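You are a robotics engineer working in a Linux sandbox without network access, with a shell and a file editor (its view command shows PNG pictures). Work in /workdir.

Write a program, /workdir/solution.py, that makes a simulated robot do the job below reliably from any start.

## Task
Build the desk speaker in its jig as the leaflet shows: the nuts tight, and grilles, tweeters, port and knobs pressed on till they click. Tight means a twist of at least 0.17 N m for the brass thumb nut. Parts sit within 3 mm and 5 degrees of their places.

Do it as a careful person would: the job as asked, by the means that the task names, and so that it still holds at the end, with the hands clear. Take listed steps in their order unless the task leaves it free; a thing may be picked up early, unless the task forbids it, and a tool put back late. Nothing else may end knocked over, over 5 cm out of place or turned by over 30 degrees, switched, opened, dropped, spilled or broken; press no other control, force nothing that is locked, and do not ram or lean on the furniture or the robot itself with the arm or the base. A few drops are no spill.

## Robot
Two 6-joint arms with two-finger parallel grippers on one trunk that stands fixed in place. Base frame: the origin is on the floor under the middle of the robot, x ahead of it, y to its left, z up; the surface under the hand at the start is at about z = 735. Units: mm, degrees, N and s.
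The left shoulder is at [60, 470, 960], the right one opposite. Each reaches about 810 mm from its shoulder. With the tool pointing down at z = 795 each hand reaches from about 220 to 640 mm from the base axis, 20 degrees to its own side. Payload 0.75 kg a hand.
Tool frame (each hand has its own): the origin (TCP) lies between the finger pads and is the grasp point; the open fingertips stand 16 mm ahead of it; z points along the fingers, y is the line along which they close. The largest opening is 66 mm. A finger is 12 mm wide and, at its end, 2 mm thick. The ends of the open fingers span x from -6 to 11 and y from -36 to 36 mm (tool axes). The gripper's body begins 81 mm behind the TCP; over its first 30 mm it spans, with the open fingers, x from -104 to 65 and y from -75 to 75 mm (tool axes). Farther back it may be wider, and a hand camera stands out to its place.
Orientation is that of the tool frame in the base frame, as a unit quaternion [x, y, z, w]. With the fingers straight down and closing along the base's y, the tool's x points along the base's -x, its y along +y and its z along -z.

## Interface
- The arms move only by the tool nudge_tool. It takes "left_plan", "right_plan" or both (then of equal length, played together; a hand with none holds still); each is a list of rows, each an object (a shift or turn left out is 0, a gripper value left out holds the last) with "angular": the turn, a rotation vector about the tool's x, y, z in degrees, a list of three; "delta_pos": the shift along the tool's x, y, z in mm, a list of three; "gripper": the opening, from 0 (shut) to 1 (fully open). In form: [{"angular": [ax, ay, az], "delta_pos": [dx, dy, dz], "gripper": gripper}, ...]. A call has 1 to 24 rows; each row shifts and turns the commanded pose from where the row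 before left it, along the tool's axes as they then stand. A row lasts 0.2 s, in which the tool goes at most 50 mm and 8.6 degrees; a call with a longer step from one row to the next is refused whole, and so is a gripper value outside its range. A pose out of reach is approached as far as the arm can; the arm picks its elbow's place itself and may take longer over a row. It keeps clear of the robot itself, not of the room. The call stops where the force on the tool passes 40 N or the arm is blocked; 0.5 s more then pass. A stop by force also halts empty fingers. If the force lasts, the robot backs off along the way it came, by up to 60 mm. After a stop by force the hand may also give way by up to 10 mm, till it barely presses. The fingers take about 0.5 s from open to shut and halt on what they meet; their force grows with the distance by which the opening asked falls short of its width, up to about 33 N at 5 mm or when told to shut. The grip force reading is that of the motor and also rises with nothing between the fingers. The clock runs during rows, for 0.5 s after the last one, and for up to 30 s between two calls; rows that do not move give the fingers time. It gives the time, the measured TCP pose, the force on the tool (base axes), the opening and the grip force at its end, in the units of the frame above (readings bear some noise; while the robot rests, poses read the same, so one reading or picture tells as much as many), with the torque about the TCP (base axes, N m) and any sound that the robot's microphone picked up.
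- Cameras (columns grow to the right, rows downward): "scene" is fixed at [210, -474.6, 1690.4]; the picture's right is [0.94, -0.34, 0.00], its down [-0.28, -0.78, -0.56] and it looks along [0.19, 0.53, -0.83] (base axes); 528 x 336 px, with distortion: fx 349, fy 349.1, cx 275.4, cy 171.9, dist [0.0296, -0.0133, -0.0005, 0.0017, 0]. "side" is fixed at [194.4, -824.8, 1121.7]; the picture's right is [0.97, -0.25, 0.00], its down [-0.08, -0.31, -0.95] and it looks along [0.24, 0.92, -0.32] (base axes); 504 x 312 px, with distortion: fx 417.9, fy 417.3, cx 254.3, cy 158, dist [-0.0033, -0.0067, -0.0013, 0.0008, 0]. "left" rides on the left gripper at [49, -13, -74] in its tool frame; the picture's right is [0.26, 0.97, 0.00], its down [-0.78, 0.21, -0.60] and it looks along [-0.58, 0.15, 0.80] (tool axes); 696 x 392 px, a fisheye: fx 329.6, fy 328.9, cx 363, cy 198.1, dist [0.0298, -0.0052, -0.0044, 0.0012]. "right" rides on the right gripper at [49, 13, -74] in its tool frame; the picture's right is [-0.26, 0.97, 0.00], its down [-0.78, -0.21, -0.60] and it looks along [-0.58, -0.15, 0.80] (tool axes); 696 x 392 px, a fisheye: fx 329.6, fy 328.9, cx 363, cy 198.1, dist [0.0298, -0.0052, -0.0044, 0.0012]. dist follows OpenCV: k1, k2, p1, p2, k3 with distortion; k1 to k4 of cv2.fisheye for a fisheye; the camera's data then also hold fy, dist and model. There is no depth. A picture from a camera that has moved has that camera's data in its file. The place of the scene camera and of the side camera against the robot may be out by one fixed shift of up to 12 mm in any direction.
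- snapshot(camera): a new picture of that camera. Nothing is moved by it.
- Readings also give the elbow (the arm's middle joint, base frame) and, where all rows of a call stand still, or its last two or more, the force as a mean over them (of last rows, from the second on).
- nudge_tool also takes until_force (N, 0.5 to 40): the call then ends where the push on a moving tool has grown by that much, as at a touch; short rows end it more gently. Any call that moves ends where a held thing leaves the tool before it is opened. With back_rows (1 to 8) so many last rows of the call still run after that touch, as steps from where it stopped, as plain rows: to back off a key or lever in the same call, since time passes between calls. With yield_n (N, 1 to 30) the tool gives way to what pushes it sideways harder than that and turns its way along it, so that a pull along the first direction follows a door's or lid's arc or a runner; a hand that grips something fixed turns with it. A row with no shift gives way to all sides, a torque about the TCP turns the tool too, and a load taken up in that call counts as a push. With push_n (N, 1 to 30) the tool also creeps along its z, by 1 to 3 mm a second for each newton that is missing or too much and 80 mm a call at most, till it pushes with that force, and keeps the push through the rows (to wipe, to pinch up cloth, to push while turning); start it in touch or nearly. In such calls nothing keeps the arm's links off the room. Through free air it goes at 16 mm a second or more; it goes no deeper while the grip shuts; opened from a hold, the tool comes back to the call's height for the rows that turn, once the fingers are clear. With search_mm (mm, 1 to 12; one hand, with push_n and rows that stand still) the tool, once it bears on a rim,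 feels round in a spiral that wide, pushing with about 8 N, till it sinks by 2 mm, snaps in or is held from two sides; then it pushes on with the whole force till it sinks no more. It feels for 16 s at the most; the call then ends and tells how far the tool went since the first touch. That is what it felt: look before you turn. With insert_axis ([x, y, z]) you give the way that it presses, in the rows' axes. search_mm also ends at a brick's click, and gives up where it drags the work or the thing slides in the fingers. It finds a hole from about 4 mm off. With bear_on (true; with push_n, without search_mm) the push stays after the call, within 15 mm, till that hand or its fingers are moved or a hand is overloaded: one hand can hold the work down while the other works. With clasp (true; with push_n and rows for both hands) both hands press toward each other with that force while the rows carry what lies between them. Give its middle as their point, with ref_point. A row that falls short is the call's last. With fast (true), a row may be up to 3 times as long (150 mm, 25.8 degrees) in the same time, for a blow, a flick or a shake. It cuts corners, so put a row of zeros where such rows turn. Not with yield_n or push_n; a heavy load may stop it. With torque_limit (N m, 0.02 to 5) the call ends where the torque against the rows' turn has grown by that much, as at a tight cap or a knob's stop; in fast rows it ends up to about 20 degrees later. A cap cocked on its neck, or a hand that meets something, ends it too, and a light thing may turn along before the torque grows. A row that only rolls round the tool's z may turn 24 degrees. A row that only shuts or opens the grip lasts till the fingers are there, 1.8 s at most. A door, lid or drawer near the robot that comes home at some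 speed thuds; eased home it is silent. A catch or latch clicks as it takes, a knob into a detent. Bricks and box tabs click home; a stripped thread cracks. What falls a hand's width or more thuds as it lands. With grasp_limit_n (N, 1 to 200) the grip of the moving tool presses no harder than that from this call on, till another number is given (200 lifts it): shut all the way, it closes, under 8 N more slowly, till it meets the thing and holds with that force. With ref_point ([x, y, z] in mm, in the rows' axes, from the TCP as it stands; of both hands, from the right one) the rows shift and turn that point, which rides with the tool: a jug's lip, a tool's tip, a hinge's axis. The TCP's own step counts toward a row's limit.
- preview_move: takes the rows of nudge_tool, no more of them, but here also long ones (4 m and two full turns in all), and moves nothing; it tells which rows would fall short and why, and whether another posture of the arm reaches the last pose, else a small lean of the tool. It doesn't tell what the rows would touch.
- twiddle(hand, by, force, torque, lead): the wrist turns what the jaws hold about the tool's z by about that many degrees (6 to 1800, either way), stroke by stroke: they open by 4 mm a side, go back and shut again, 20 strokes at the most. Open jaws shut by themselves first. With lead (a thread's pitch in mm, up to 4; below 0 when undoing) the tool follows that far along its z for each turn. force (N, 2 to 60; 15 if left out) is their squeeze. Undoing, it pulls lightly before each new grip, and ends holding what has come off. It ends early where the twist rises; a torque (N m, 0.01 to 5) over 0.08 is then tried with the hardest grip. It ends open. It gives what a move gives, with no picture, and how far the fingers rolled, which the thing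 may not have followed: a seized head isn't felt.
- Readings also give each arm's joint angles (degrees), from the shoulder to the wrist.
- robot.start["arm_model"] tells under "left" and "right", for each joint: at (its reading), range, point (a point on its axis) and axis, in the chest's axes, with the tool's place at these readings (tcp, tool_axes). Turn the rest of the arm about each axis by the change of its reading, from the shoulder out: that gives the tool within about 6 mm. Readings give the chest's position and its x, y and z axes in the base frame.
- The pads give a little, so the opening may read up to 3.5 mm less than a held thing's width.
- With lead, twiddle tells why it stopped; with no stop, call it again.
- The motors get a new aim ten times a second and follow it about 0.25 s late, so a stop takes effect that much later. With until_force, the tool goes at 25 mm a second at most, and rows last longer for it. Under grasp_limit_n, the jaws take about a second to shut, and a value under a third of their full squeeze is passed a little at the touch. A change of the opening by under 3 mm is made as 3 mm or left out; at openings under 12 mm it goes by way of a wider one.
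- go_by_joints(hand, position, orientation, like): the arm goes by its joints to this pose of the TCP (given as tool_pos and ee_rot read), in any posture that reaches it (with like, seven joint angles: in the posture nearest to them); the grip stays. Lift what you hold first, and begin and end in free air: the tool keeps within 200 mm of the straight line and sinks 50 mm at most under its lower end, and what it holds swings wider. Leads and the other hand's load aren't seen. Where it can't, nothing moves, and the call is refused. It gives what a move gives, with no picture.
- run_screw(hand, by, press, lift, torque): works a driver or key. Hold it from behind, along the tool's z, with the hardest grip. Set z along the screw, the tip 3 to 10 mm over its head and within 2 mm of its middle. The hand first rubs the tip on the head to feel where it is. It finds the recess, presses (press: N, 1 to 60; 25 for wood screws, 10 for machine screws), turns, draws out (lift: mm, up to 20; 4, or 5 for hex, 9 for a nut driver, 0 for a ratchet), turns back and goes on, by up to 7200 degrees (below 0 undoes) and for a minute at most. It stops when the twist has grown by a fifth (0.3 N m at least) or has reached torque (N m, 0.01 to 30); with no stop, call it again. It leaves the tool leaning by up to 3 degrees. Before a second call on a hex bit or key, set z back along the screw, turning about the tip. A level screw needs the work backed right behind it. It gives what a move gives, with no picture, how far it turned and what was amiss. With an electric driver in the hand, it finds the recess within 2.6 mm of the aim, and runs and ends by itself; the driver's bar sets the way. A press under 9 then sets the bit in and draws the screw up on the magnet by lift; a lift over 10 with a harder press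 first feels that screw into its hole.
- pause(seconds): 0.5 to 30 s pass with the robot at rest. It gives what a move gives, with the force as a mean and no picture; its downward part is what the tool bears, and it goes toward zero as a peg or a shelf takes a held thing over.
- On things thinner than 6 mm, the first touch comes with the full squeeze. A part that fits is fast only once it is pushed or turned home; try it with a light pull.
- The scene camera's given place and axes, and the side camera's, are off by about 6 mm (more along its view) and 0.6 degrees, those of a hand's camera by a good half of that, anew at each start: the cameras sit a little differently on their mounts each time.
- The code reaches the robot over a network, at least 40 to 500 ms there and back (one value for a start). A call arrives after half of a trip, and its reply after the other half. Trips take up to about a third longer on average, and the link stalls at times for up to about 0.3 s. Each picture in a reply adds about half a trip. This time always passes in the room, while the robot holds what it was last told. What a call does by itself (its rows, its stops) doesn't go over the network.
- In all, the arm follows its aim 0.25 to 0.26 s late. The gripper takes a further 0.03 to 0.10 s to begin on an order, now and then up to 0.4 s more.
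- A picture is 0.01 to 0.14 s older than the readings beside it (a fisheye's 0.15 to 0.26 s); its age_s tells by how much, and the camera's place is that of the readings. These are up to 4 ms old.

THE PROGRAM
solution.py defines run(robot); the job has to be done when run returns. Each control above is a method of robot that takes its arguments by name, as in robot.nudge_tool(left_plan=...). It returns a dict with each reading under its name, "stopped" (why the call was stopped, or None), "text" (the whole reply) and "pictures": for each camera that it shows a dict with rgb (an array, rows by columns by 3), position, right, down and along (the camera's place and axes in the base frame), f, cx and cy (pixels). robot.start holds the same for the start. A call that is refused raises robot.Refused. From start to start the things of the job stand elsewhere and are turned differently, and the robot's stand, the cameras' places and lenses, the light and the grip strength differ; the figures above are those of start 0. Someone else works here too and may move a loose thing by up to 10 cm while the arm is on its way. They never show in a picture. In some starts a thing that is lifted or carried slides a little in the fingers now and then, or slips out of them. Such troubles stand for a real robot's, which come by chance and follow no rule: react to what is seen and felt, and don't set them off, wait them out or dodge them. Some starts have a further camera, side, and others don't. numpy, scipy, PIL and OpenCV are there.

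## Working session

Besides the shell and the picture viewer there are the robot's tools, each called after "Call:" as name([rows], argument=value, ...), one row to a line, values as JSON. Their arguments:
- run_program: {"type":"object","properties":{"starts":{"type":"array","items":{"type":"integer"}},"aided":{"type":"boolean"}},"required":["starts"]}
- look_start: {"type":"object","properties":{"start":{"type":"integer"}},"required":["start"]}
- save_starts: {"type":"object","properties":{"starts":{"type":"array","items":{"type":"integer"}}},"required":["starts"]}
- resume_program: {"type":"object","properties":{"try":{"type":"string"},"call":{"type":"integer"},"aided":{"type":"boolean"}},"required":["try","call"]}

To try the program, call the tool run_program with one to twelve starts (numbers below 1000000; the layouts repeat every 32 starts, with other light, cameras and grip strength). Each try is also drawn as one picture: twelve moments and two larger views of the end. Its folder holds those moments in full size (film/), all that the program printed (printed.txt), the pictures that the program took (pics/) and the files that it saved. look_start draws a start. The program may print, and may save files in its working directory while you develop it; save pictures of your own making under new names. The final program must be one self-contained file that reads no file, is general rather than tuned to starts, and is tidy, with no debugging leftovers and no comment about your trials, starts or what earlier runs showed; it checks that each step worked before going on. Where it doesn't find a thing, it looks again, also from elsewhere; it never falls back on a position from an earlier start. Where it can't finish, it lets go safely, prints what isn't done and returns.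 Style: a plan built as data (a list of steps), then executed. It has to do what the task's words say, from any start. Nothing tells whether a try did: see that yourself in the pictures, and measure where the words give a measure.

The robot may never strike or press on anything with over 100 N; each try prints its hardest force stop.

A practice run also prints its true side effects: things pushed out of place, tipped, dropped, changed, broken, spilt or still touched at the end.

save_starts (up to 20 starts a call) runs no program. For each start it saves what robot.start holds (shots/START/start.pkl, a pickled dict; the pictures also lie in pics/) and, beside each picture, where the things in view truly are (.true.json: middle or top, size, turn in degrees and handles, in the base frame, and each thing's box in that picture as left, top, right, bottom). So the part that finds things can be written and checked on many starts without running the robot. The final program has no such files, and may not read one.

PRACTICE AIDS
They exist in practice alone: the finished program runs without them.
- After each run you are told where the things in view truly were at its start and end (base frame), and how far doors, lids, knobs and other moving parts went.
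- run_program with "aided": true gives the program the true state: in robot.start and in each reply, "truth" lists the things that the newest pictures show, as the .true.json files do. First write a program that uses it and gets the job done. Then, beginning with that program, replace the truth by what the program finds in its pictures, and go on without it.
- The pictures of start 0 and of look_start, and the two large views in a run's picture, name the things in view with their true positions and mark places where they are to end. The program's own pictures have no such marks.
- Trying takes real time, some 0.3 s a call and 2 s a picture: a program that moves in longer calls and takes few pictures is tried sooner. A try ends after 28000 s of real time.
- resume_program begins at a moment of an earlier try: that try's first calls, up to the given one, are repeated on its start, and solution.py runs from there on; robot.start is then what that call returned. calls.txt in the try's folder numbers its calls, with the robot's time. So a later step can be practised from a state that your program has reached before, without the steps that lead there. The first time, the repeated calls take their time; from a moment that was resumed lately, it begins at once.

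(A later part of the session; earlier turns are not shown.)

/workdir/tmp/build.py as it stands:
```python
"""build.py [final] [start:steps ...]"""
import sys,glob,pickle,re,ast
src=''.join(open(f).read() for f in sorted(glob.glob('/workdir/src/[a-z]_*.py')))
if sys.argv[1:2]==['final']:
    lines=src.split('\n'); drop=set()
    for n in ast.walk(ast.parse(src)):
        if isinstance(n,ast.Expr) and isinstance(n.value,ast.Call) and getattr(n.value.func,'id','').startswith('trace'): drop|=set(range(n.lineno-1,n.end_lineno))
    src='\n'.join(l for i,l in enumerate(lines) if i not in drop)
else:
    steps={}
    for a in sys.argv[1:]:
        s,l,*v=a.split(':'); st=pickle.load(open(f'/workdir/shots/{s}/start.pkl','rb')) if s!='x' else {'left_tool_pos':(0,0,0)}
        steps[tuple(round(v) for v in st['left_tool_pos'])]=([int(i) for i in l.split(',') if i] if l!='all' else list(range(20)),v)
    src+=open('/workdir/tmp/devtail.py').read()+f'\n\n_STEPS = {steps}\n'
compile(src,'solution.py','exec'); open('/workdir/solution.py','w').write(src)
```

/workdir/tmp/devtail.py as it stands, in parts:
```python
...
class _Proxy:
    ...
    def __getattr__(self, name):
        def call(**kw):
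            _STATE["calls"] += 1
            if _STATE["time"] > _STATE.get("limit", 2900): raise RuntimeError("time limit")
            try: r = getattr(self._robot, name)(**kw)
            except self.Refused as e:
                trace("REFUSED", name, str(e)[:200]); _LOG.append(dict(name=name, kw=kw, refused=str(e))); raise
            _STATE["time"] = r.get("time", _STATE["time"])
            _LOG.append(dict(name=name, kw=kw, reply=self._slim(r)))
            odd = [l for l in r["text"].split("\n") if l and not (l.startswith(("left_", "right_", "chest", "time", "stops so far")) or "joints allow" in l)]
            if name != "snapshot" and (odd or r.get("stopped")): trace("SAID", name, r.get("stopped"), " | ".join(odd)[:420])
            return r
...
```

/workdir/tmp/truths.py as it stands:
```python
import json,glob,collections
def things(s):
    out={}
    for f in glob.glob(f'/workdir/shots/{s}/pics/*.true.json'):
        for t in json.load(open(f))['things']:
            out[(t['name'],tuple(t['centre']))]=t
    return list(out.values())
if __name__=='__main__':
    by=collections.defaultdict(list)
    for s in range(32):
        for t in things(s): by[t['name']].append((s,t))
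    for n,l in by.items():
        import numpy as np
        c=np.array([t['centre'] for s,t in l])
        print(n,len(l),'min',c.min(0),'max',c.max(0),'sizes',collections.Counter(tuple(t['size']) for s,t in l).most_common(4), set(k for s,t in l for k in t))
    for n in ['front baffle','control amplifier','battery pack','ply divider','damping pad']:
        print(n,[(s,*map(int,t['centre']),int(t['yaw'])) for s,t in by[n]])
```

```bash
cd /workdir; cat src/b_shape.py src/c_view.py src/f_find.py
```

```text
# ---------------------------------------------------------------------------------------------
# Shapes: coloured boxes and upright cylinders
# ---------------------------------------------------------------------------------------------

SIDE_SHADE = 0.55


def box(x, y, z, colour, edges=True):
    return "box", np.array([sorted(x), sorted(y), sorted(z)], float).T.ravel(), colour, edges


def cylinder(x, y, z, diameter, colour, edges=True):
    return "cylinder", np.array([x, y, z[0], diameter / 2, 0, z[1]], float), colour, edges


def spot(x, y, z, diameter, colour):
    """A hole or a round patch in a top face."""
    return cylinder(x, y, (z, z + 0.02), diameter, colour)


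def span(middle, size):
    return middle - size / 2, middle + size / 2


class Shape:
    """A rigid thing made of solids, with points spread along its edges.

    plain: it looks so like its surroundings that the light decides which side of an edge is the brighter."""

    ROUNDING = 0.0

    def __init__(self, solids, spacing=3.0, plain=False):
        solids = sorted(solids, key=lambda solid: solid[0])
        self.solids = solids
        self.boxes = np.array([s[1] for s in solids if s[0] == "box"]).reshape(-1, 6)
        self.cylinders = np.array([s[1] for s in solids if s[0] == "cylinder"]).reshape(-1, 6)
        self.colours = np.array([s[2] for s in solids], float)
        self.spacing, self.plain = spacing, plain
        rows = [np.c_[points, tangents, np.full(len(points), i)]
                for i, (kind, size, _, edges) in enumerate(solids) if edges
                for points, tangents in (self._box_edges if kind == "box" else self._rims)(size)]
        self.rigid_edges = np.vstack(rows + [np.zeros((0, 7))])
        ends = np.vstack([self.boxes[:, :3], self.boxes[:, 3:]] + [
            [[x - r, y - r, z0], [x + r, y + r, z1]] for x, y, z0, r, _, z1 in self.cylinders])
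        self.low, self.high = ends.min(0), ends.max(0)

    def _spread(self, start, end):
        count = max(1, int(np.linalg.norm(end - start) / self.spacing))
        along = (np.arange(count) + 0.5)[:, None] / count
        return start + along * (end - start), np.tile(unit(end - start), (count, 1))

    def _box_edges(self, size):
        for axis in range(3):
            for a in (0, 3):
                for b in (0, 3):
                    i, j = (axis + 1) % 3, (axis + 2) % 3
                    start = size[:3].copy()
                    start[i], start[j] = size[i + a], size[j + b]
                    end = start.copy()
                    end[axis] = size[axis + 3]
                    if end[axis] - start[axis] > 1.0:
                        yield self._spread(start, end)

    def _rims(self, size):
        x, y, z0, radius, _, z1 = size
        angle = np.linspace(0, 2 * np.pi, max(10, int(2 * np.pi * radius / self.spacing)), False)
        c, s = np.cos(angle), np.sin(angle)
        for z in (z1, z0) if z1 - z0 > 0.5 else (z1,):
            yield np.c_[x + radius * c, y + radius * s, z + 0 * c], np.c_[-s, c, 0 * c]

    def edges(self, eye):
        """Rows of point, tangent and solid, with the cylinders' outlines as seen from the eye."""
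        rows = [self.rigid_edges]
        for i, (x, y, z0, radius, _, z1) in enumerate(self.cylinders, len(self.boxes)):
            away = np.hypot(eye[0] - x, eye[1] - y)
            if self.solids[i][3] and z1 - z0 > 2 and away > radius * 1.2:
                for side in (-1, 1):
                    a = np.arctan2(eye[1] - y, eye[0] - x) + side * np.arccos(radius / away)
                    foot = np.array([x + radius * np.cos(a), y + radius * np.sin(a), z0])
                    points, tangents = self._spread(foot, foot + (z1 - z0) * UP)
                    rows.append(np.c_[points, tangents, np.full(len(points), i)])
        return np.vstack(rows)

    def cast(self, eye, rays):
        """How far each ray goes till it meets the shape, and the colour there."""
        reach = np.full(len(rays), np.inf)
        colour = np.zeros((len(rays), 3))
        inverse = 1 / np.where(np.abs(rays) < 1e-9, 1e-9, rays)
        a, b = (self.low - eye) * inverse, (self.high - eye) * inverse
        near = np.flatnonzero(np.minimum(a, b).max(1) <= np.maximum(a, b).min(1))
        if not len(near):
            return reach, colour
        rays, inverse = rays[near], inverse[near]

        def slab(table, axis):
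            a = np.outer(inverse[:, axis], table[:, axis] - eye[axis])
            b = np.outer(inverse[:, axis], table[:, axis + 3] - eye[axis])
            return np.minimum(a, b), np.maximum(a, b)

        (x0, x1), (y0, y1) = slab(self.boxes, 0), slab(self.boxes, 1)
        offset = self.cylinders[:, :2] - eye[:2]
        flat = np.maximum((rays[:, :2] ** 2).sum(1), 1e-12)[:, None]
        middle = rays[:, :2] @ offset.T / flat
        half = middle ** 2 - ((offset ** 2).sum(1) - self.cylinders[:, 3] ** 2) / flat
        half = np.where(half > 0, np.sqrt(np.abs(half)), -1.0)
        side_in = np.hstack([np.maximum(x0, y0), middle - half])
        side_out = np.hstack([np.minimum(x1, y1), middle + half])
        top_in, top_out = slab(np.vstack([self.boxes, self.cylinders]), 2)
        enter = np.maximum(side_in, top_in)
        enter[(enter > np.minimum(side_out, top_out)) | (enter < 0)] = np.inf
        first = np.arange(len(rays)), enter.argmin(1)
        reach[near] = enter[first]
        shade = np.where(top_in[first] > side_in[first], 1.0, SIDE_SHADE)
        colour[near] = self.colours[first[1]] * shade[:, None]
        return reach, colour

    def seen(self, view, T, others=(), most=500):
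        """The edge points in sight, with the colour step that is expected across each: zero for any."""
        rows = self.edges(apply(inv(T), view.eye))
        rows = rows[view.shows(view.project(apply(T, rows[:, :3])))]
        if len(rows) > 4 * most:
            rows = rows[np.linspace(0, len(rows) - 1, 4 * most).astype(int)]
        points = apply(T, rows[:, :3])
        pixels, normals = view.normals(points, rows[:, 3:6] @ T[:3, :3].T)
        probes = (1.3 + 1.6 * self.ROUNDING) * normals
        rays = view.rays(np.vstack([pixels, pixels - probes, pixels + probes]))
        reach, colour, _ = cast_scene([(self, T), *others], view.eye, rays)
        reach, colour = reach.reshape(3, -1), colour.reshape(3, -1, 3)
        step = colour[2] - colour[1]
        contrast = np.linalg.norm(step, axis=1) / (np.linalg.norm(colour[1] + colour[2], axis=1) + 1)
        in_front = reach[0] > np.linalg.norm(points - view.eye, axis=1) - 0.3 - self.ROUNDING
        seen = in_front & (self.plain | (contrast > 0.06))
        step[self.plain & (contrast < 0.36)] = 0
        return rows[seen], unit(step[seen])


class Cushion(Shape):
    """A box with rounded edges."""

    ROUNDING = 2.5

    def __init__(self, length, width, height, colour):
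        super().__init__([box(span(0, length), span(0, width), (0, height), colour)])
        inner = np.array([self.low + self.ROUNDING, self.high - self.ROUNDING])
        self.core = Shape([box(*inner.T, colour)], 2.0).rigid_edges

    def edges(self, eye):
        """The outline lies where the sight grazes the rounding, a crease half way round it."""
        points, tangents = self.core[:, :3], self.core[:, 3:6]
        corner = np.sign(points - (self.low + self.high) / 2) * (1 - np.abs(tangents))
        faces_in_sight = ((eye - points) * corner > self.ROUNDING).sum(1)
        outward = unit(np.cross(eye - points, tangents))
        outward *= np.sign((outward * corner).sum(1))[:, None]
        outward[faces_in_sight == 2] = unit(corner[faces_in_sight == 2])
        return np.c_[points + self.ROUNDING * outward, self.core[:, 3:]][faces_in_sight > 0]


def cast_scene(things, eye, rays):
    """Casts rays against (shape, pose) pairs and the table: their reach, colour and thing."""
    reach = np.where(rays[:, 2] < 0, (TABLE - 0.5 - eye[2]) / np.minimum(rays[:, 2], -1e-9), 1e5)
    colour = np.tile(np.array(GREY, float), (len(rays), 1))
    which = np.full(len(rays), -1)
    for i, (shape, T) in enumerate(things):
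        far, seen = shape.cast(apply(inv(T), eye), rays @ T[:3, :3])
        nearer = far < reach + (30 if i == 0 else 0) * (which < 0)
        reach[nearer], colour[nearer], which[nearer] = far[nearer], seen[nearer], i
    return reach, colour, which


# ---------------------------------------------------------------------------------------------
# Pictures, and fitting shapes to their edges
# ---------------------------------------------------------------------------------------------

class Fit:
    """A fitted pose: how well it is pinned down, and what share of its edges was found."""

    def __init__(self, T, information=None, share=0.0, count=0):
        self.T, self.information, self.share, self.count = T, information, share, count


class View:
    """One picture of a hand's fisheye camera, with the camera's pose T."""

    def __init__(self, picture, T):
        self.T = T
        self.image = cv2.GaussianBlur(picture["rgb"].astype(np.float32), (0, 0), 0.7)
        self.focal = np.array([picture["f"], picture.get("fy", picture["f"])])
        self.centre = np.array([picture["cx"], picture["cy"]])
        self.dist = np.asarray(picture["dist"], float)
        self.size = np.array(self.image.shape[1::-1])
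        self.free = np.zeros(self.image.shape[:2], np.uint8)
        cv2.circle(self.free, tuple(int(c) for c in self.centre), int(1.08 * self.focal[0]), 1, -1)
        self.free[:3] = self.free[-3:] = self.free[:, :3] = self.free[:, -3:] = 0

    @property
    def eye(self):
        return self.T[:3, 3]

    def _bent(self, angle):
        return angle * np.polyval(np.r_[self.dist[::-1], 1], angle ** 2)

    def project(self, points):
        local = (points - self.eye) @ self.T[:3, :3]
        radius = np.maximum(np.hypot(local[..., 0], local[..., 1]), 1e-9)
        angle = np.arctan2(radius, local[..., 2])
        bent = np.where(angle < 1.4, self._bent(angle), angle + 0.1)
        return self.centre + self.focal * local[..., :2] * (bent / radius)[..., None]

    def rays(self, pixels):
        flat = (np.asarray(pixels, float) - self.centre) / self.focal
        bent = np.maximum(np.linalg.norm(flat, axis=-1), 1e-9)
        angle = bent
        for _ in range(4):
            angle = angle + bent - self._bent(angle)
        local = np.concatenate([flat * (np.sin(angle) / bent)[..., None], np.cos(angle)[..., None]], -1)
        return local @ self.T[:3, :3].T

    def on_level(self, pixels, z):
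        rays = self.rays(pixels)
        return self.eye + rays * ((z - self.eye[2]) / np.minimum(rays[..., 2:], -1e-3))

    def sample(self, pixels, image=None):
        image = self.image if image is None else image
        grid = np.asarray(pixels, np.float32).reshape(len(pixels), -1, 2)
        values = cv2.remap(image, grid, None, cv2.INTER_LINEAR, borderMode=cv2.BORDER_REPLICATE)
        return values.reshape(np.shape(pixels)[:-1] + image.shape[2:])

    def shows(self, pixels):
        u = np.clip(np.rint(pixels), 0, self.size - 1).astype(int)
        return self.free[u[..., 1], u[..., 0]] > 0

    def hide(self, corners, margin=7):
        """Takes a convex piece of the hand out of what the picture is said to show."""
        along = np.linspace(0, 1, 6)[:, None, None, None]
        pixels = self.project((corners[:, None] * along + corners[None] * (1 - along)).reshape(-1, 3))
        hull = cv2.convexHull(np.rint(pixels).astype(np.int32))
        cv2.fillConvexPoly(self.free, hull, 0)
        cv2.polylines(self.free, [hull], True, 0, margin)

    def normals(self, points, tangents):
        pixels = self.project(points)
        along = unit(self.project(points + 0.1 * tangents) - pixels)
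        return pixels, np.c_[-along[:, 1], along[:, 0]]

    def edge_offsets(self, pixels, normals, steps, reach):
        """How far along its normal each edge lies in the picture, and how marked it is."""
        offsets = np.arange(-reach - 1.5, reach + 1.6, 0.5)
        line = pixels[:, None] + offsets[None, :, None] * normals[:, None]
        aside = np.c_[normals[:, 1], -normals[:, 0]][:, None]
        profile = sum(self.sample(line + k * aside) for k in (-1.2, 0, 1.2)) / 3
        change = profile[:, 2:] - profile[:, :-2]
        size = np.linalg.norm(change, axis=2)
        agreement = np.einsum("nkc,nc->nk", change, steps) / (size + 1e-3) + ~steps.any(1)[:, None]
        slope = size * np.clip(0.25 + 1.5 * agreement, 0, 1) * self.shows(line[:, 1:-1])
        middle = slope[:, 1:-1]
        peak = (middle >= slope[:, :-2]) & (middle > slope[:, 2:])
        marked = middle / (np.linalg.norm(profile[:, 2:-2], axis=2) + 60)
        merit = np.minimum(marked, 0.1) * peak * np.exp(-0.8 * (offsets[2:-2] / reach) ** 2)
        i, k = np.arange(len(pixels)), merit.argmax(1)
        a, b, c = slope[i, k], slope[i, k + 1], slope[i, k + 2]
        fine = np.clip(0.25 * (c - a) / np.maximum(2 * b - a - c, 1e-6), -0.3, 0.3)
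        return offsets[2:-2][k] + fine, marked[i, k] * peak[i, k]

    def fit(self, shape, start, leeway, pivot=None, others=(), reaches=(6, 3, 2), prior=None):
        """Moves the shape from its start pose onto the picture's edges.

        leeway: how far the pose may be from the prior, as a twist about the pivot."""
        prior = start if prior is None else prior
        pivot = prior[:3, 3] if pivot is None else pivot
        stiffness = np.diag(1 / np.square(leeway)) if np.ndim(leeway) == 1 else np.linalg.inv(leeway)
        twist = twist_between(prior, start, pivot)
        for reach in reaches:
            T = twisted(prior, twist, pivot)
            rows, steps = shape.seen(self, T, others)
            if len(rows) < 6:
                return Fit(T)
            points = apply(T, rows[:, :3])
            pixels, normals = self.normals(points, rows[:, 3:6] @ T[:3, :3].T)
            offsets, marked = self.edge_offsets(pixels, normals, steps, reach)
            pull = np.stack([((self.project(points + 0.1 * e) - pixels) * normals).sum(1) * 10
                             for e in np.eye(3)], 1)
            J = np.hstack([pull, np.radians(np.cross(points - pivot - twist[:3], pull))])
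            trust = np.clip((marked - 0.012) / 0.04, 0, 1) * min(1.0, 60 / len(rows))
            change = np.zeros(6)
            for scale in np.geomspace(reach, max(0.5, reach / 6), 7):
                weight = trust / (1 + ((offsets - J @ change) / scale) ** 2) ** 2 / max(0.5, reach / 6) ** 2
                information = J.T @ (J * weight[:, None])
                change = np.linalg.solve(information + stiffness, J.T @ (weight * offsets) - stiffness @ twist)
            twist = twist_between(prior, twisted(T, change, pivot + twist[:3]), pivot)
        found = (np.abs(offsets - J @ change) < 1.0) & (marked > 0.02)
        return Fit(twisted(prior, twist, pivot), information, found.mean(), int(found.sum()))

    def best_shifts(self, shape, T, radius, others=(), count=1):
        """The shifts in the picture that lay most of the shape's edges on matching ones."""
        rows, steps = shape.seen(self, T, others, most=300)
        if len(rows) < 6:
            return []
        pick = np.linspace(0, len(rows) - 1, min(len(rows), 250)).astype(int)
        rows, steps = rows[pick], steps[pick]
        pixels, normals = self.normals(apply(T, rows[:, :3]), rows[:, 3:6] @ T[:3, :3].T)
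        soft = cv2.GaussianBlur(self.image, (0, 0), 1.5)
        scale = (self.free / (np.linalg.norm(soft, axis=2) + 60))[..., None].astype(np.float32)
        slopes = np.dstack([np.gradient(soft, axis=1) * scale, np.gradient(soft, axis=0) * scale])
        slopes = np.pad(slopes, ((radius, radius), (radius, radius), (0, 0)))
        total = np.zeros((radius + 1, radius + 1), np.float32)
        for (u, v), normal, step in zip(np.rint(pixels).astype(int), normals, steps):
            patch = slopes[v:v + 2 * radius + 1:2, u:u + 2 * radius + 1:2]
            across = patch[..., :3] * np.float32(normal[0]) + patch[..., 3:] * np.float32(normal[1])
            total += np.clip(across @ np.float32(step) if step.any() else np.abs(across).sum(2) / 2, -0.01, 0.03)
        peaks = np.argwhere(total == cv2.dilate(total, np.ones((5, 5))))
        peaks = peaks[np.argsort(-total[tuple(peaks.T)])[:count]]
        return [(total[v, u] / len(rows) / 0.03, pixels.mean(0), 2.0 * np.array([u, v]) - radius)
                for v, u in peaks]

    def search(self, shape, prior, leeway, pivot, radius, others=(), variants=(), tries=2):
        """Fits a shape that may be far from its prior in the picture."""
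        starts = []
        for T in (prior, *variants):
            for score, middle, shift in self.best_shifts(shape, T, radius, others, tries):
                a, b = self.rays([middle, middle + shift])
                starts.append((score, turned(T, rot(np.degrees(np.cross(a, b))), self.eye)))
        starts.sort(key=lambda start: -start[0])
        fits = [self.fit(shape, T, leeway, pivot, others, (12, 8, 5, 3, 2), prior) for _, T in starts[:tries]]
        return max(fits, key=lambda fit: fit.share, default=Fit(prior))


# ---------------------------------------------------------------------------------------------
# Finding parts in a picture
# ---------------------------------------------------------------------------------------------

class Plan:
    """A picture redrawn from above for one height, with the direction of its edges."""

    def __init__(self, view, z, region, step):
        (x0, x1), (y0, y1) = region
        self.origin, self.step = np.array([x0, y0]), step
        columns, rows = int((x1 - x0) / step / 8) + 1, int((y1 - y0) / step / 8) + 1
        x, y = np.meshgrid(x0 + step * (8 * np.arange(columns) + 3.5), y0 + step * (8 * np.arange(rows) + 3.5))
        pixels = view.project(np.dstack([x, y, z + 0 * x])).astype(np.float32)
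        pixels = cv2.resize(pixels, (8 * columns, 8 * rows), interpolation=cv2.INTER_LINEAR)
        self.image = cv2.GaussianBlur(cv2.remap(view.image, pixels, None, cv2.INTER_LINEAR), (0, 0), 0.7)
        self.shown = cv2.erode(cv2.remap(view.free, pixels, None, cv2.INTER_NEAREST), np.ones((3, 3)))
        dx, dy = (cv2.Sobel(self.image, cv2.CV_32F, a, 1 - a) / 8 for a in (1, 0))
        xx, xy, yy = (dx * dx).sum(2), (dx * dy).sum(2), (dy * dy).sum(2)
        faint = np.square(0.018 * (np.linalg.norm(self.image, axis=2) + 60))
        self.field = [part * self.shown / (xx + yy + faint) for part in (xx - yy, 2 * xy)]

    def outline_scores(self, size, yaw):
        """How well an outline of this size and turn matches the edges about each place."""
        if len(size) == 1:
            normal = np.linspace(0, 2 * np.pi, 90, False)
            points = size[0] / 2 * np.c_[np.cos(normal), np.sin(normal)]
        else:
            a, b = (np.arange(-length / 2 + 1, length / 2, 1.0) for length in size)
            points = np.vstack([np.c_[a, 0 * a + s * size[1] / 2] for s in SIGNS]
                               + [np.c_[0 * b + s * size[0] / 2, b] for s in SIGNS]) @ rot_z(yaw)[:2, :2].T
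            normal = np.radians(yaw + np.r_[np.full(2 * len(a), 90), np.zeros(2 * len(b))])
        cells = np.rint(points / self.step).astype(int)
        half = np.abs(cells).max()
        total = 0
        for field, weights in zip(self.field, (np.cos(2 * normal), np.sin(2 * normal))):
            kernel = np.zeros((2 * half + 1, 2 * half + 1), np.float32)
            np.add.at(kernel, (cells[:, 1] + half, cells[:, 0] + half), weights / len(points))
            total = total + cv2.filter2D(field, -1, kernel, borderType=cv2.BORDER_CONSTANT)
        return total


def colour_gap(seen, expected):
    """How unlike two colours are: hue counts for much, brightness for little."""
    a, b = np.log(seen + 25), np.log(expected + 25)
    light = (a - b).mean(-1)
    hue = np.linalg.norm(a - b - light[..., None], axis=-1)
    vivid = np.linalg.norm(b - b.mean(-1, keepdims=True), axis=-1)
    return np.hypot(hue / (0.22 + 0.55 * vivid), light / 0.9)


def white_balance(view):
    """The gains that make the table look grey."""
    colours = view.image[::4, ::4][view.free[::4, ::4] > 0]
    dull = colours[(np.ptp(colours, axis=1) < 0.16 * colours.max(1)) & (colours.mean(1) > 70)]
    return np.array(GREY) / np.median(dull, 0) if len(dull) > 200 else np.ones(3)


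def likeness(view, shape, T, others=()):
    """The share of the shape's pixels in sight that have its colours, and the share in sight."""
    ends = np.array([shape.low, shape.high])
    corners = view.project(apply(T, [(x, y, z) for x in ends[:, 0] for y in ends[:, 1] for z in ends[:, 2]]))
    pixels = np.dstack(np.meshgrid(*np.linspace(corners.min(0), corners.max(0), 28).T)).reshape(-1, 2)
    rays = view.rays(pixels)
    whole = np.isfinite(shape.cast(apply(inv(T), view.eye), rays @ T[:3, :3])[0])
    _, colours, which = cast_scene([(shape, T), *others], view.eye, rays)
    shown = (which == 0) & view.shows(pixels)
    if shown.sum() < 5:
        return 0.0, 0.0
    gaps = colour_gap(view.sample(pixels[shown]) * view.gains, colours[shown])
    return float(np.mean(1 / (1 + gaps ** 4))), shown.sum() / whole.sum()


def candidates(view, kind, region, foot=TABLE, yaws=None, most=6, free=lambda T: True):
    """Places where the picture shows the outline and the colour of a kind of part."""
    step = 3.0 if kind.radius > 100 else 1.5
    plan = Plan(view, foot + kind.level, region, step)
    inner = max(3, int(0.6 * min(kind.size) / step))
    fitting = colour_gap(cv2.blur(plan.image, (inner, inner)) * view.gains, kind.colour) < 1.6
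    if not (fitting & (plan.shown > 0)).any():
        return []
    if yaws is None:
        yaws = [0] if kind.round else np.arange(0, 180, max(3, 300 / kind.radius))
    scores = np.array([plan.outline_scores(kind.size, yaw) for yaw in yaws])
    best = scores.max(0) * fitting
    apart = 2 * int(max(8, min(kind.size) / 3) / step) + 1
    peaks = np.argwhere((best == cv2.dilate(best, np.ones((apart, apart)))) & (best > 0.2))
    found = [(best[v, u], upright(*(plan.origin + step * np.array([u, v])), foot, yaws[scores[:, v, u].argmax()]))
             for v, u in peaks[np.argsort(-best[tuple(peaks.T)])[:8 * most]]]
    return [(score, T) for score, T in found if free(T)][:most]
```

```bash
cd /workdir; cat src/h_bench.py; python3 tmp/ct.py 016_start8 637 700 | head -c 1500; echo; python3 tmp/ct.py 016_start31 783 876 | head -c 1200; echo;  python3 tmp/ct.py 016_start20 717 800 | head -c 1200
```

```text
# ---------------------------------------------------------------------------------------------
# The bench: what lies where
# ---------------------------------------------------------------------------------------------

CABINET_REGION = ((300, 700), (-250, 320))
KIT_REGION = ((-250, 170), (-545, 520))  # from the cabinet; another job's things lie beyond
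STANDS_BEGIN, TRUNK_FRONT = 165.0, 185.0
# In the order in which they are looked for: how many the kit has, and the least quality of a sighting.
KIT = {BAFFLE: (1, 0.42), GRILLE: (2, 0.42), TWEETER: (2, 0.45), NUT: (4, 0.5), KNOB: (2, 0.45), BATTERY: (1, 0.3),
       PORT: (1, 0.52), DRIVER: (2, 0.45), AMPLIFIER: (1, 0.4), FULL_RACK: (1, 0.35), PAD: (2, 0.45)}


class Part:
    def __init__(self, kind, T):
        self.kind, self.T, self.fitted = kind, T, False


def covers(shape, T, point, margin):
    """Whether a point lies within a margin of a shape's footprint."""
    local = apply(inv(T), point)[:2]
    if not len(shape.boxes):
        return np.linalg.norm(local) < shape.high[0] + margin
    return bool(np.all((local > shape.low[:2] - margin) & (local < shape.high[:2] + margin)))


def quality(view, kind, fit, others):
    like, in_sight = likeness(view, kind.shape, fit.T, others)
    return fit.share * like * min(1.0, in_sight / 0.6)


def sightings(view, kind, region, others, foot=None, taken=()):
    """The poses at which a picture shows a part of this kind, each with its quality."""
    def free(T):
        return not any(covers(shape, U, T[:3, 3], 0.6 * min(kind.size) / 2) for shape, U in taken)

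    found = []
    for _, T in candidates(view, kind, region, kind.foot if foot is None else foot, free=free):
        leeway = [5, 5, 1.5, 0.3, 0.3, 0.01 if kind.round else 6]
        fits = [view.search(kind.shape, U, leeway, None, 20, others) if kind.shape.plain
                else view.fit(kind.shape, U, leeway, None, others, (4, 3, 2))
                for U in (T @ upright(0, 0, 0, yaw) for yaw in range(0, kind.period, 90))]
        found.append(max(((quality(view, kind, fit, others), fit.T) for fit in fits), key=lambda pair: pair[0]))
    return found


def best_places(found, least, apart):
    """Joins the sightings of one thing. Those that several pictures agree on come first."""
    places = []
    for score, T in sorted(found, key=lambda pair: -pair[0]):
        twin = next((place for place in places if distance(place[1], T) < apart), None)
        if twin is not None:
            twin[0].append(score)
        elif score > least:
            places.append(([score], T))
    places.sort(key=lambda place: -place[0][0] - 0.3 * sum(place[0][1:2]))
    trace("places", [(np.round(scores[:3], 2).tolist(), T[:2, 3].round().tolist()) for scores, T in places])
    return [T for _, T in places]


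class Bench:
    def __init__(self, calibration):
        self.calibration, self.parts, self.fixtures, self.host = calibration, [], [], CABINET.shape
        self.awkward = []  # the tool's poses at which the step in hand has failed

    @property
    def cabinet(self):
        return self.calibration.cabinet()

    def loose(self, kind):
        return [part for part in self.parts if part.kind is kind and not part.fitted]

    def lacking(self):
        return [kind for kind, (count, _) in KIT.items()
                if len(self.loose(DIVIDER if kind is FULL_RACK else kind)) < count]

    def others(self, *without):
        """The parts as pairs of shape and pose."""
        return [(part.kind.shape, part.T) for part in self.parts if part not in without]

    def things(self, *without):
        return [(self.host, self.cabinet), *self.others(*without)]

    def mark_fitted(self, part, seat):
        """Once the baffle is on, it and what it covers count as the cabinet."""
        part.fitted, part.T = True, self.cabinet @ seat
        if part.kind is BAFFLE:
            self.host, self.parts = CLOSED_CABINET, [part for part in self.parts if not part.fitted]

    def foreseen(self, part, plan):
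        """The bench as it will be when a part's turn comes, if it is the last of its kind."""
        bench = Bench(self.calibration)
        bench.fixtures, bench.parts = self.fixtures, [Part(other.kind, other.T) for other in self.parts if other is not part]
        for step in plan:
            if bench.loose(step.kind):
                bench.mark_fitted(bench.loose(step.kind)[0], step.seat)
            elif step.kind is part.kind:
                break
        return bench

    def region(self):
        return np.array(KIT_REGION) + self.cabinet[:2, 3:]

    def find_cabinet(self, views):
        fits = [(view.search(CABINET.shape, T, [12, 12, 12, 4, 4, 4], view.eye, 16), view) for view in views
                for _, T in candidates(view, CABINET, CABINET_REGION, yaws=np.arange(-30, 31, 3), most=3)]
        fit, view = max(fits, key=lambda pair: pair[0].share * min(pair[0].count, 400), default=(Fit(None), None))
        trace("cabinet", fit.share, fit.count)
        if fit.share < 0.62 or fit.count < 200:
            return False
        self.calibration.x[24:] = *fit.T[:2, 3], yaw_of(fit.T)
        self.calibration.learn(view.side, view.q, inv(view.T) @ fit.T, fit.information)
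        return True

    def calibrate(self, views):
        """Learns the arms' errors from where the empty cabinet shows in the pictures."""
        for view in sorted(views, key=lambda view: np.linalg.norm(view.eye - self.cabinet[:3, 3])):
            view.recalibrate(self.calibration)
            fit = view.search(CABINET.shape, self.cabinet, [12, 12, 12, 4, 4, 4], view.eye, 50)
            trace("calibrate", view.side, fit.share, fit.count, twist_between(self.cabinet, fit.T, view.eye))
            if fit.share > 0.55 and fit.count > 100:
                self.calibration.learn(view.side, view.q, inv(view.T) @ fit.T, fit.information)

    def find_parts(self, views):
        """Adds the parts that are still lacking, as far as the pictures show them."""
        for view in views:
            view.recalibrate(self.calibration)
        for kind in self.lacking():
            least = KIT[kind][1]
            region, things = self.region(), self.things()
            if kind.foot > TABLE or kind is PAD:
                region[0, 1] -= 45
            found = [pair for view in views for pair in sightings(view, kind, region, things, taken=things + self.fixtures)]
            trace("kind", kind.name)
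            for T in best_places(found, least, max(14, 0.4 * min(kind.size))):
                if kind in self.lacking() and not any(
                        covers(kind.shape, part.T, T[:3, 3], 12) for part in self.loose(kind)):
                    self.add(kind, upright(*T[:2, 3], kind.foot, yaw_of(T)))

    def find_stray(self, view, kind, near):
        """Gives the part that the picture shows about a place: on the table, on its stand, or in or on the cabinet."""
        things, region = self.things(), near[:2, None] + (-150, 150)
        found = [pair for foot in {TABLE, kind.foot}
                 for pair in sightings(view, kind, region, things, foot, things + self.fixtures * (foot == TABLE))]
        inner = CABINET_FOOT + (FACE if self.host is CLOSED_CABINET else FLOOR)
        found += [(score, T) for score, T in sightings(view, kind, region, things, inner, things[1:])
                  if covers(self.host, self.cabinet, T[:3, 3], 0)]
        places = best_places(found, KIT.get(kind, KIT[FULL_RACK])[1], 14)
        if not places:
            return None
        self.parts.append(Part(kind, levelled(places[0])))
        return self.parts[-1]

    def add(self, kind, T):
        if kind is FULL_RACK:
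            self.fixtures.append((RACK, T))
            self.parts += [Part(DIVIDER, T @ pose((0, y, 0))) for y in RACK_SLOTS]
        else:
            self.fixtures += [(REST, T)] if kind is BAFFLE else []
            self.parts.append(Part(kind, T))

    def relief(self, *without):
        return Relief(self.things(*without) + self.fixtures + [(JIG, self.cabinet)], self.cabinet[0, 3] + STANDS_BEGIN)


class Relief:
    """A map of the heights of the things on the bench, as they are and grown by some margins."""

    CORNER, CELLS = np.array([100, -800]), (750, 1600)
    MARGINS, PENALTIES = (0, 2, 5, 11), np.array([20.0, 3.0, 1.2, 0.5])
    DEEPEST = 8.0  # the hand is somewhat slimmer than its points

    def __init__(self, things, stands):
        self.stands = stands
        heights = np.full(self.CELLS[::-1], TABLE - 1, np.float32)
        tops = [(apply(T, size[5] * UP)[2], self._outline(kind, size, T))
                for shape, T in things for kind, size, _, _ in shape.solids]
        for top, outline in sorted(tops, key=lambda pair: pair[0]):
            cv2.fillConvexPoly(heights, np.rint(16 * (outline - self.CORNER)).astype(np.int32), float(top), shift=4)
        self.heights = np.array([cv2.dilate(heights, cv2.getStructuringElement(cv2.MORPH_ELLIPSE, (2 * m + 1,) * 2))
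                                 for m in self.MARGINS])

    @staticmethod
    def _outline(kind, size, T):
        if kind == "box":
            return apply(T, size[[[0, 1, 5], [3, 1, 5], [3, 4, 5], [0, 4, 5]]])[:, :2]
        angle = np.linspace(0, 2 * np.pi, 20, False)
        return apply(T, size[[0, 1, 5]] + size[3] * np.c_[np.cos(angle), np.sin(angle), 0 * angle])[:, :2]

    def depths(self, points):
        """How far the points lie below the surface at the most, for each margin."""
        cells = np.clip(np.rint(points[:, :2] - self.CORNER).astype(int), 0, np.array(self.CELLS) - 1)
        return (self.heights[:, cells[:, 1], cells[:, 0]] - points[:, 2]).max(1)

    def top_under(self, point):
        """The height of the highest thing within a hand's breadth of a point."""
        return float(self.depths(point * (1, 1, 0) + np.array([(x, y, 0) for x in (-40, 0, 40) for y in (-40, 0, 40)]))[-1])

    def overreach(self, points):
        """How far the points reach into where the leaflet and the other stands may be."""
        high = points[points[:, 2] > TABLE + 30]
        return (high[:, 0] - self.stands - np.minimum(0.3 * (high[:, 2] - TABLE), 35)).max(initial=0)

    def penalty(self, points):
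        """What it counts against a pose that its points come near things, the stands or the trunk."""
        depths, near = self.depths(points), 0.08 * max(0, TRUNK_FRONT - points[:, 0].min())
        if depths[0] > self.DEEPEST:
            return np.inf
        return self.PENALTIES @ np.clip(depths / 8, 0, 5) ** 0.5 + 0.15 * self.overreach(points) + near
 |637 look for driver [449.3 -469.6 736.2] True [449.8 -469.0 736.7]|
637 1325s driver 1.6 lay_in right 0 0 [449.8 -469.0 736.7] 45.0 [460.2 -49.7 792.0] 104.6 sight(q0.74 -0.8 0.5 0.1 0) sight(q0.47 1.5 2.8 -5.4 0) shut49.1 held(0.68 1.9 -0.1 1.0 1.7 -12.5 0.4) L L L L f22/21 f17/18 f14/18 s18 s22 s17 s17 s16 f11/16 s15 s18 s15 s20 s15 s15 s15 s16 s15 s15 held(0.79 -5.7 -1.8 6.1 -0.4 -3.2 -0.4) L L L L f27/23 f18/20 f15/14 f8/11 f4/9 s9 s9 s8 s8 s8 s8 s7 s8

783 1776s port 0.0 click_in left 0 0 [336.7 0.1 735.0] -60.0 [449.5 132.5 777.6] -44.6 sight(q0.70 0.2 4.9 -0.9 0) sight(q0.79 -0.1 0.1 0.6 0) shut37.1 L f41/44 s43 s41 f37/39 f35/36 f32/36 s36 s36 s36 s36 s36 s36 s36 s36 s36 s36 L L f40/42 s41 s39 f34/37 s37 s36 s36 s37 s36 s37 s36 s36 s36 s36 L held(0.60 0.2 -0.1 -0.9 1.2 2.6 -0.1) L L f39/39 f35/36 f31/36 s35 s34 s36 s35 s36 s34 s35 s36 s35 s36 f21/24 s24 s21 f16/19 s17 s16 f11/13 f8/11 s11 s8 f4/6 f1/3 f-2/1 |876 TROUBLE port it does not go in|
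876 1976s port 0.1 click_in left 0 0 [336.8 5.1 734.8] -60.0 [449.5 132.5 777.6] 0.3

717 1584s tweeter 2.8 click_in left 24 0 [287.0 -152.1 735.0] -75.0 [519.1 4.8 802.5] -29.5 sight(q0.89 3.3 4.7 -2.7 0) sight(q0.73 0.5 -0.9 -1.3 0) shut31.1 L f15/14 f10/11 f7/11 s7 f2/7 s6 s7 s6 s7 s6 s7 s6 s6 s6 s7 held(0.64 2.7 -0.2 -0.1 0.1 -23.7 0.1) L L L L f15/13 f8/13 s12 s12 s12 s12 s12 s15 s14 s14 s14 s14 L L L L f14/14 f10/14 s13 s13 s12 s13 s12 s16 s15 s16 s12 s19 f18/12 f7/1 f-4/0 |800 TROUBLE tweeter it does not go in|
800 1759s tweeter 4.1 click_in right 24 0 [290.1 -146.7 732.6] -30.0 [519.1 4.8 802.5] 30.5
```

```bash
cd /workdir/tmp; sed -i 's/_STATE.get("limit", 2900)/_STATE.get("limit", 2750)/' devtail.py; python3 build.py; time timeout 550 python3 mock.py 9 0,1,2,3,4,5,6,7 2>&1 | tail -8; grep -E "LEG|LOST|TROUBLE|FAILED" /tmp/mock/trace.txt | cut -c1-140 | tail -14
```

```text
battery [-21.6    4.32   0.7 ] -0.0 0.0
amplifier [31.31 -0.3   8.8 ] -0.0 0.0
divider [ -4.12 -45.2    8.8 ] 0.1 0.0
pad [  0.87 -83.54   8.8 ] 180.0 0.0
divider [-3.47 38.87  8.8 ] 0.1 0.0
pad [ 0.4  83.67  8.8 ] 0.3 0.0
baffle [ 0.32 -0.18 69.7 ] 0.1 0.0
nut [-48.08 119.39  78.7 ] 57.7 0.0
101 183s LEG divider 0.69 slide_in left 0 0 [594.2 334.9 740.0] -90.17 [480.2 121.7 743.1] -0.06
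133 242s TROUBLE divider it sits askew
133 242s LEG divider 0.32 slide_in left 0 0 [480.3 121.0 739.2] -0.17 [480.2 121.7 743.1] -0.06
166 296s TROUBLE divider it sits askew
166 296s LEG divider 0.32 slide_in left 0 0 [478.8 121.7 747.4] 0.12 [480.2 121.7 743.1] -0.06
227 401s TROUBLE divider it sits askew
227 401s LEG divider 0.33 slide_in left 0 0 [481.0 121.5 739.2] 0.10 [480.2 121.7 743.1] -0.06
260 454s TROUBLE divider it sits askew
260 454s FAILED divider the divider could not be brought to its place
260 454s LEG pad 10.03 set_down left 0 0 [540.2 522.6 735.0] 0.19 [290.2 0.00 735.0] -90.00
276 485s LEG pad 4.97 bed_down right 8 0 [290.4 -0.29 735.0] 90.00 [480.1 -4.76 743.1] -0.34
310 544s LEG pad 2.12 bed_down left 0 0 [576.0 447.0 735.0] 6.73 [480.3 164.2 743.1] -0.06
340 596s LEG baffle 3.09 lay_in left 8 0 [410.8 408.0 755.0] -90.04 [480.2 79.7 804.0] -90.06
366 639s LEG nut 3.41 screw_on left 0 225 [353.2 59.7 735.0] -15.00 [430.3 199.8 813.0] 74.94
real	2m27.991s
user	3m11.216s
sys	0m8.604s
```

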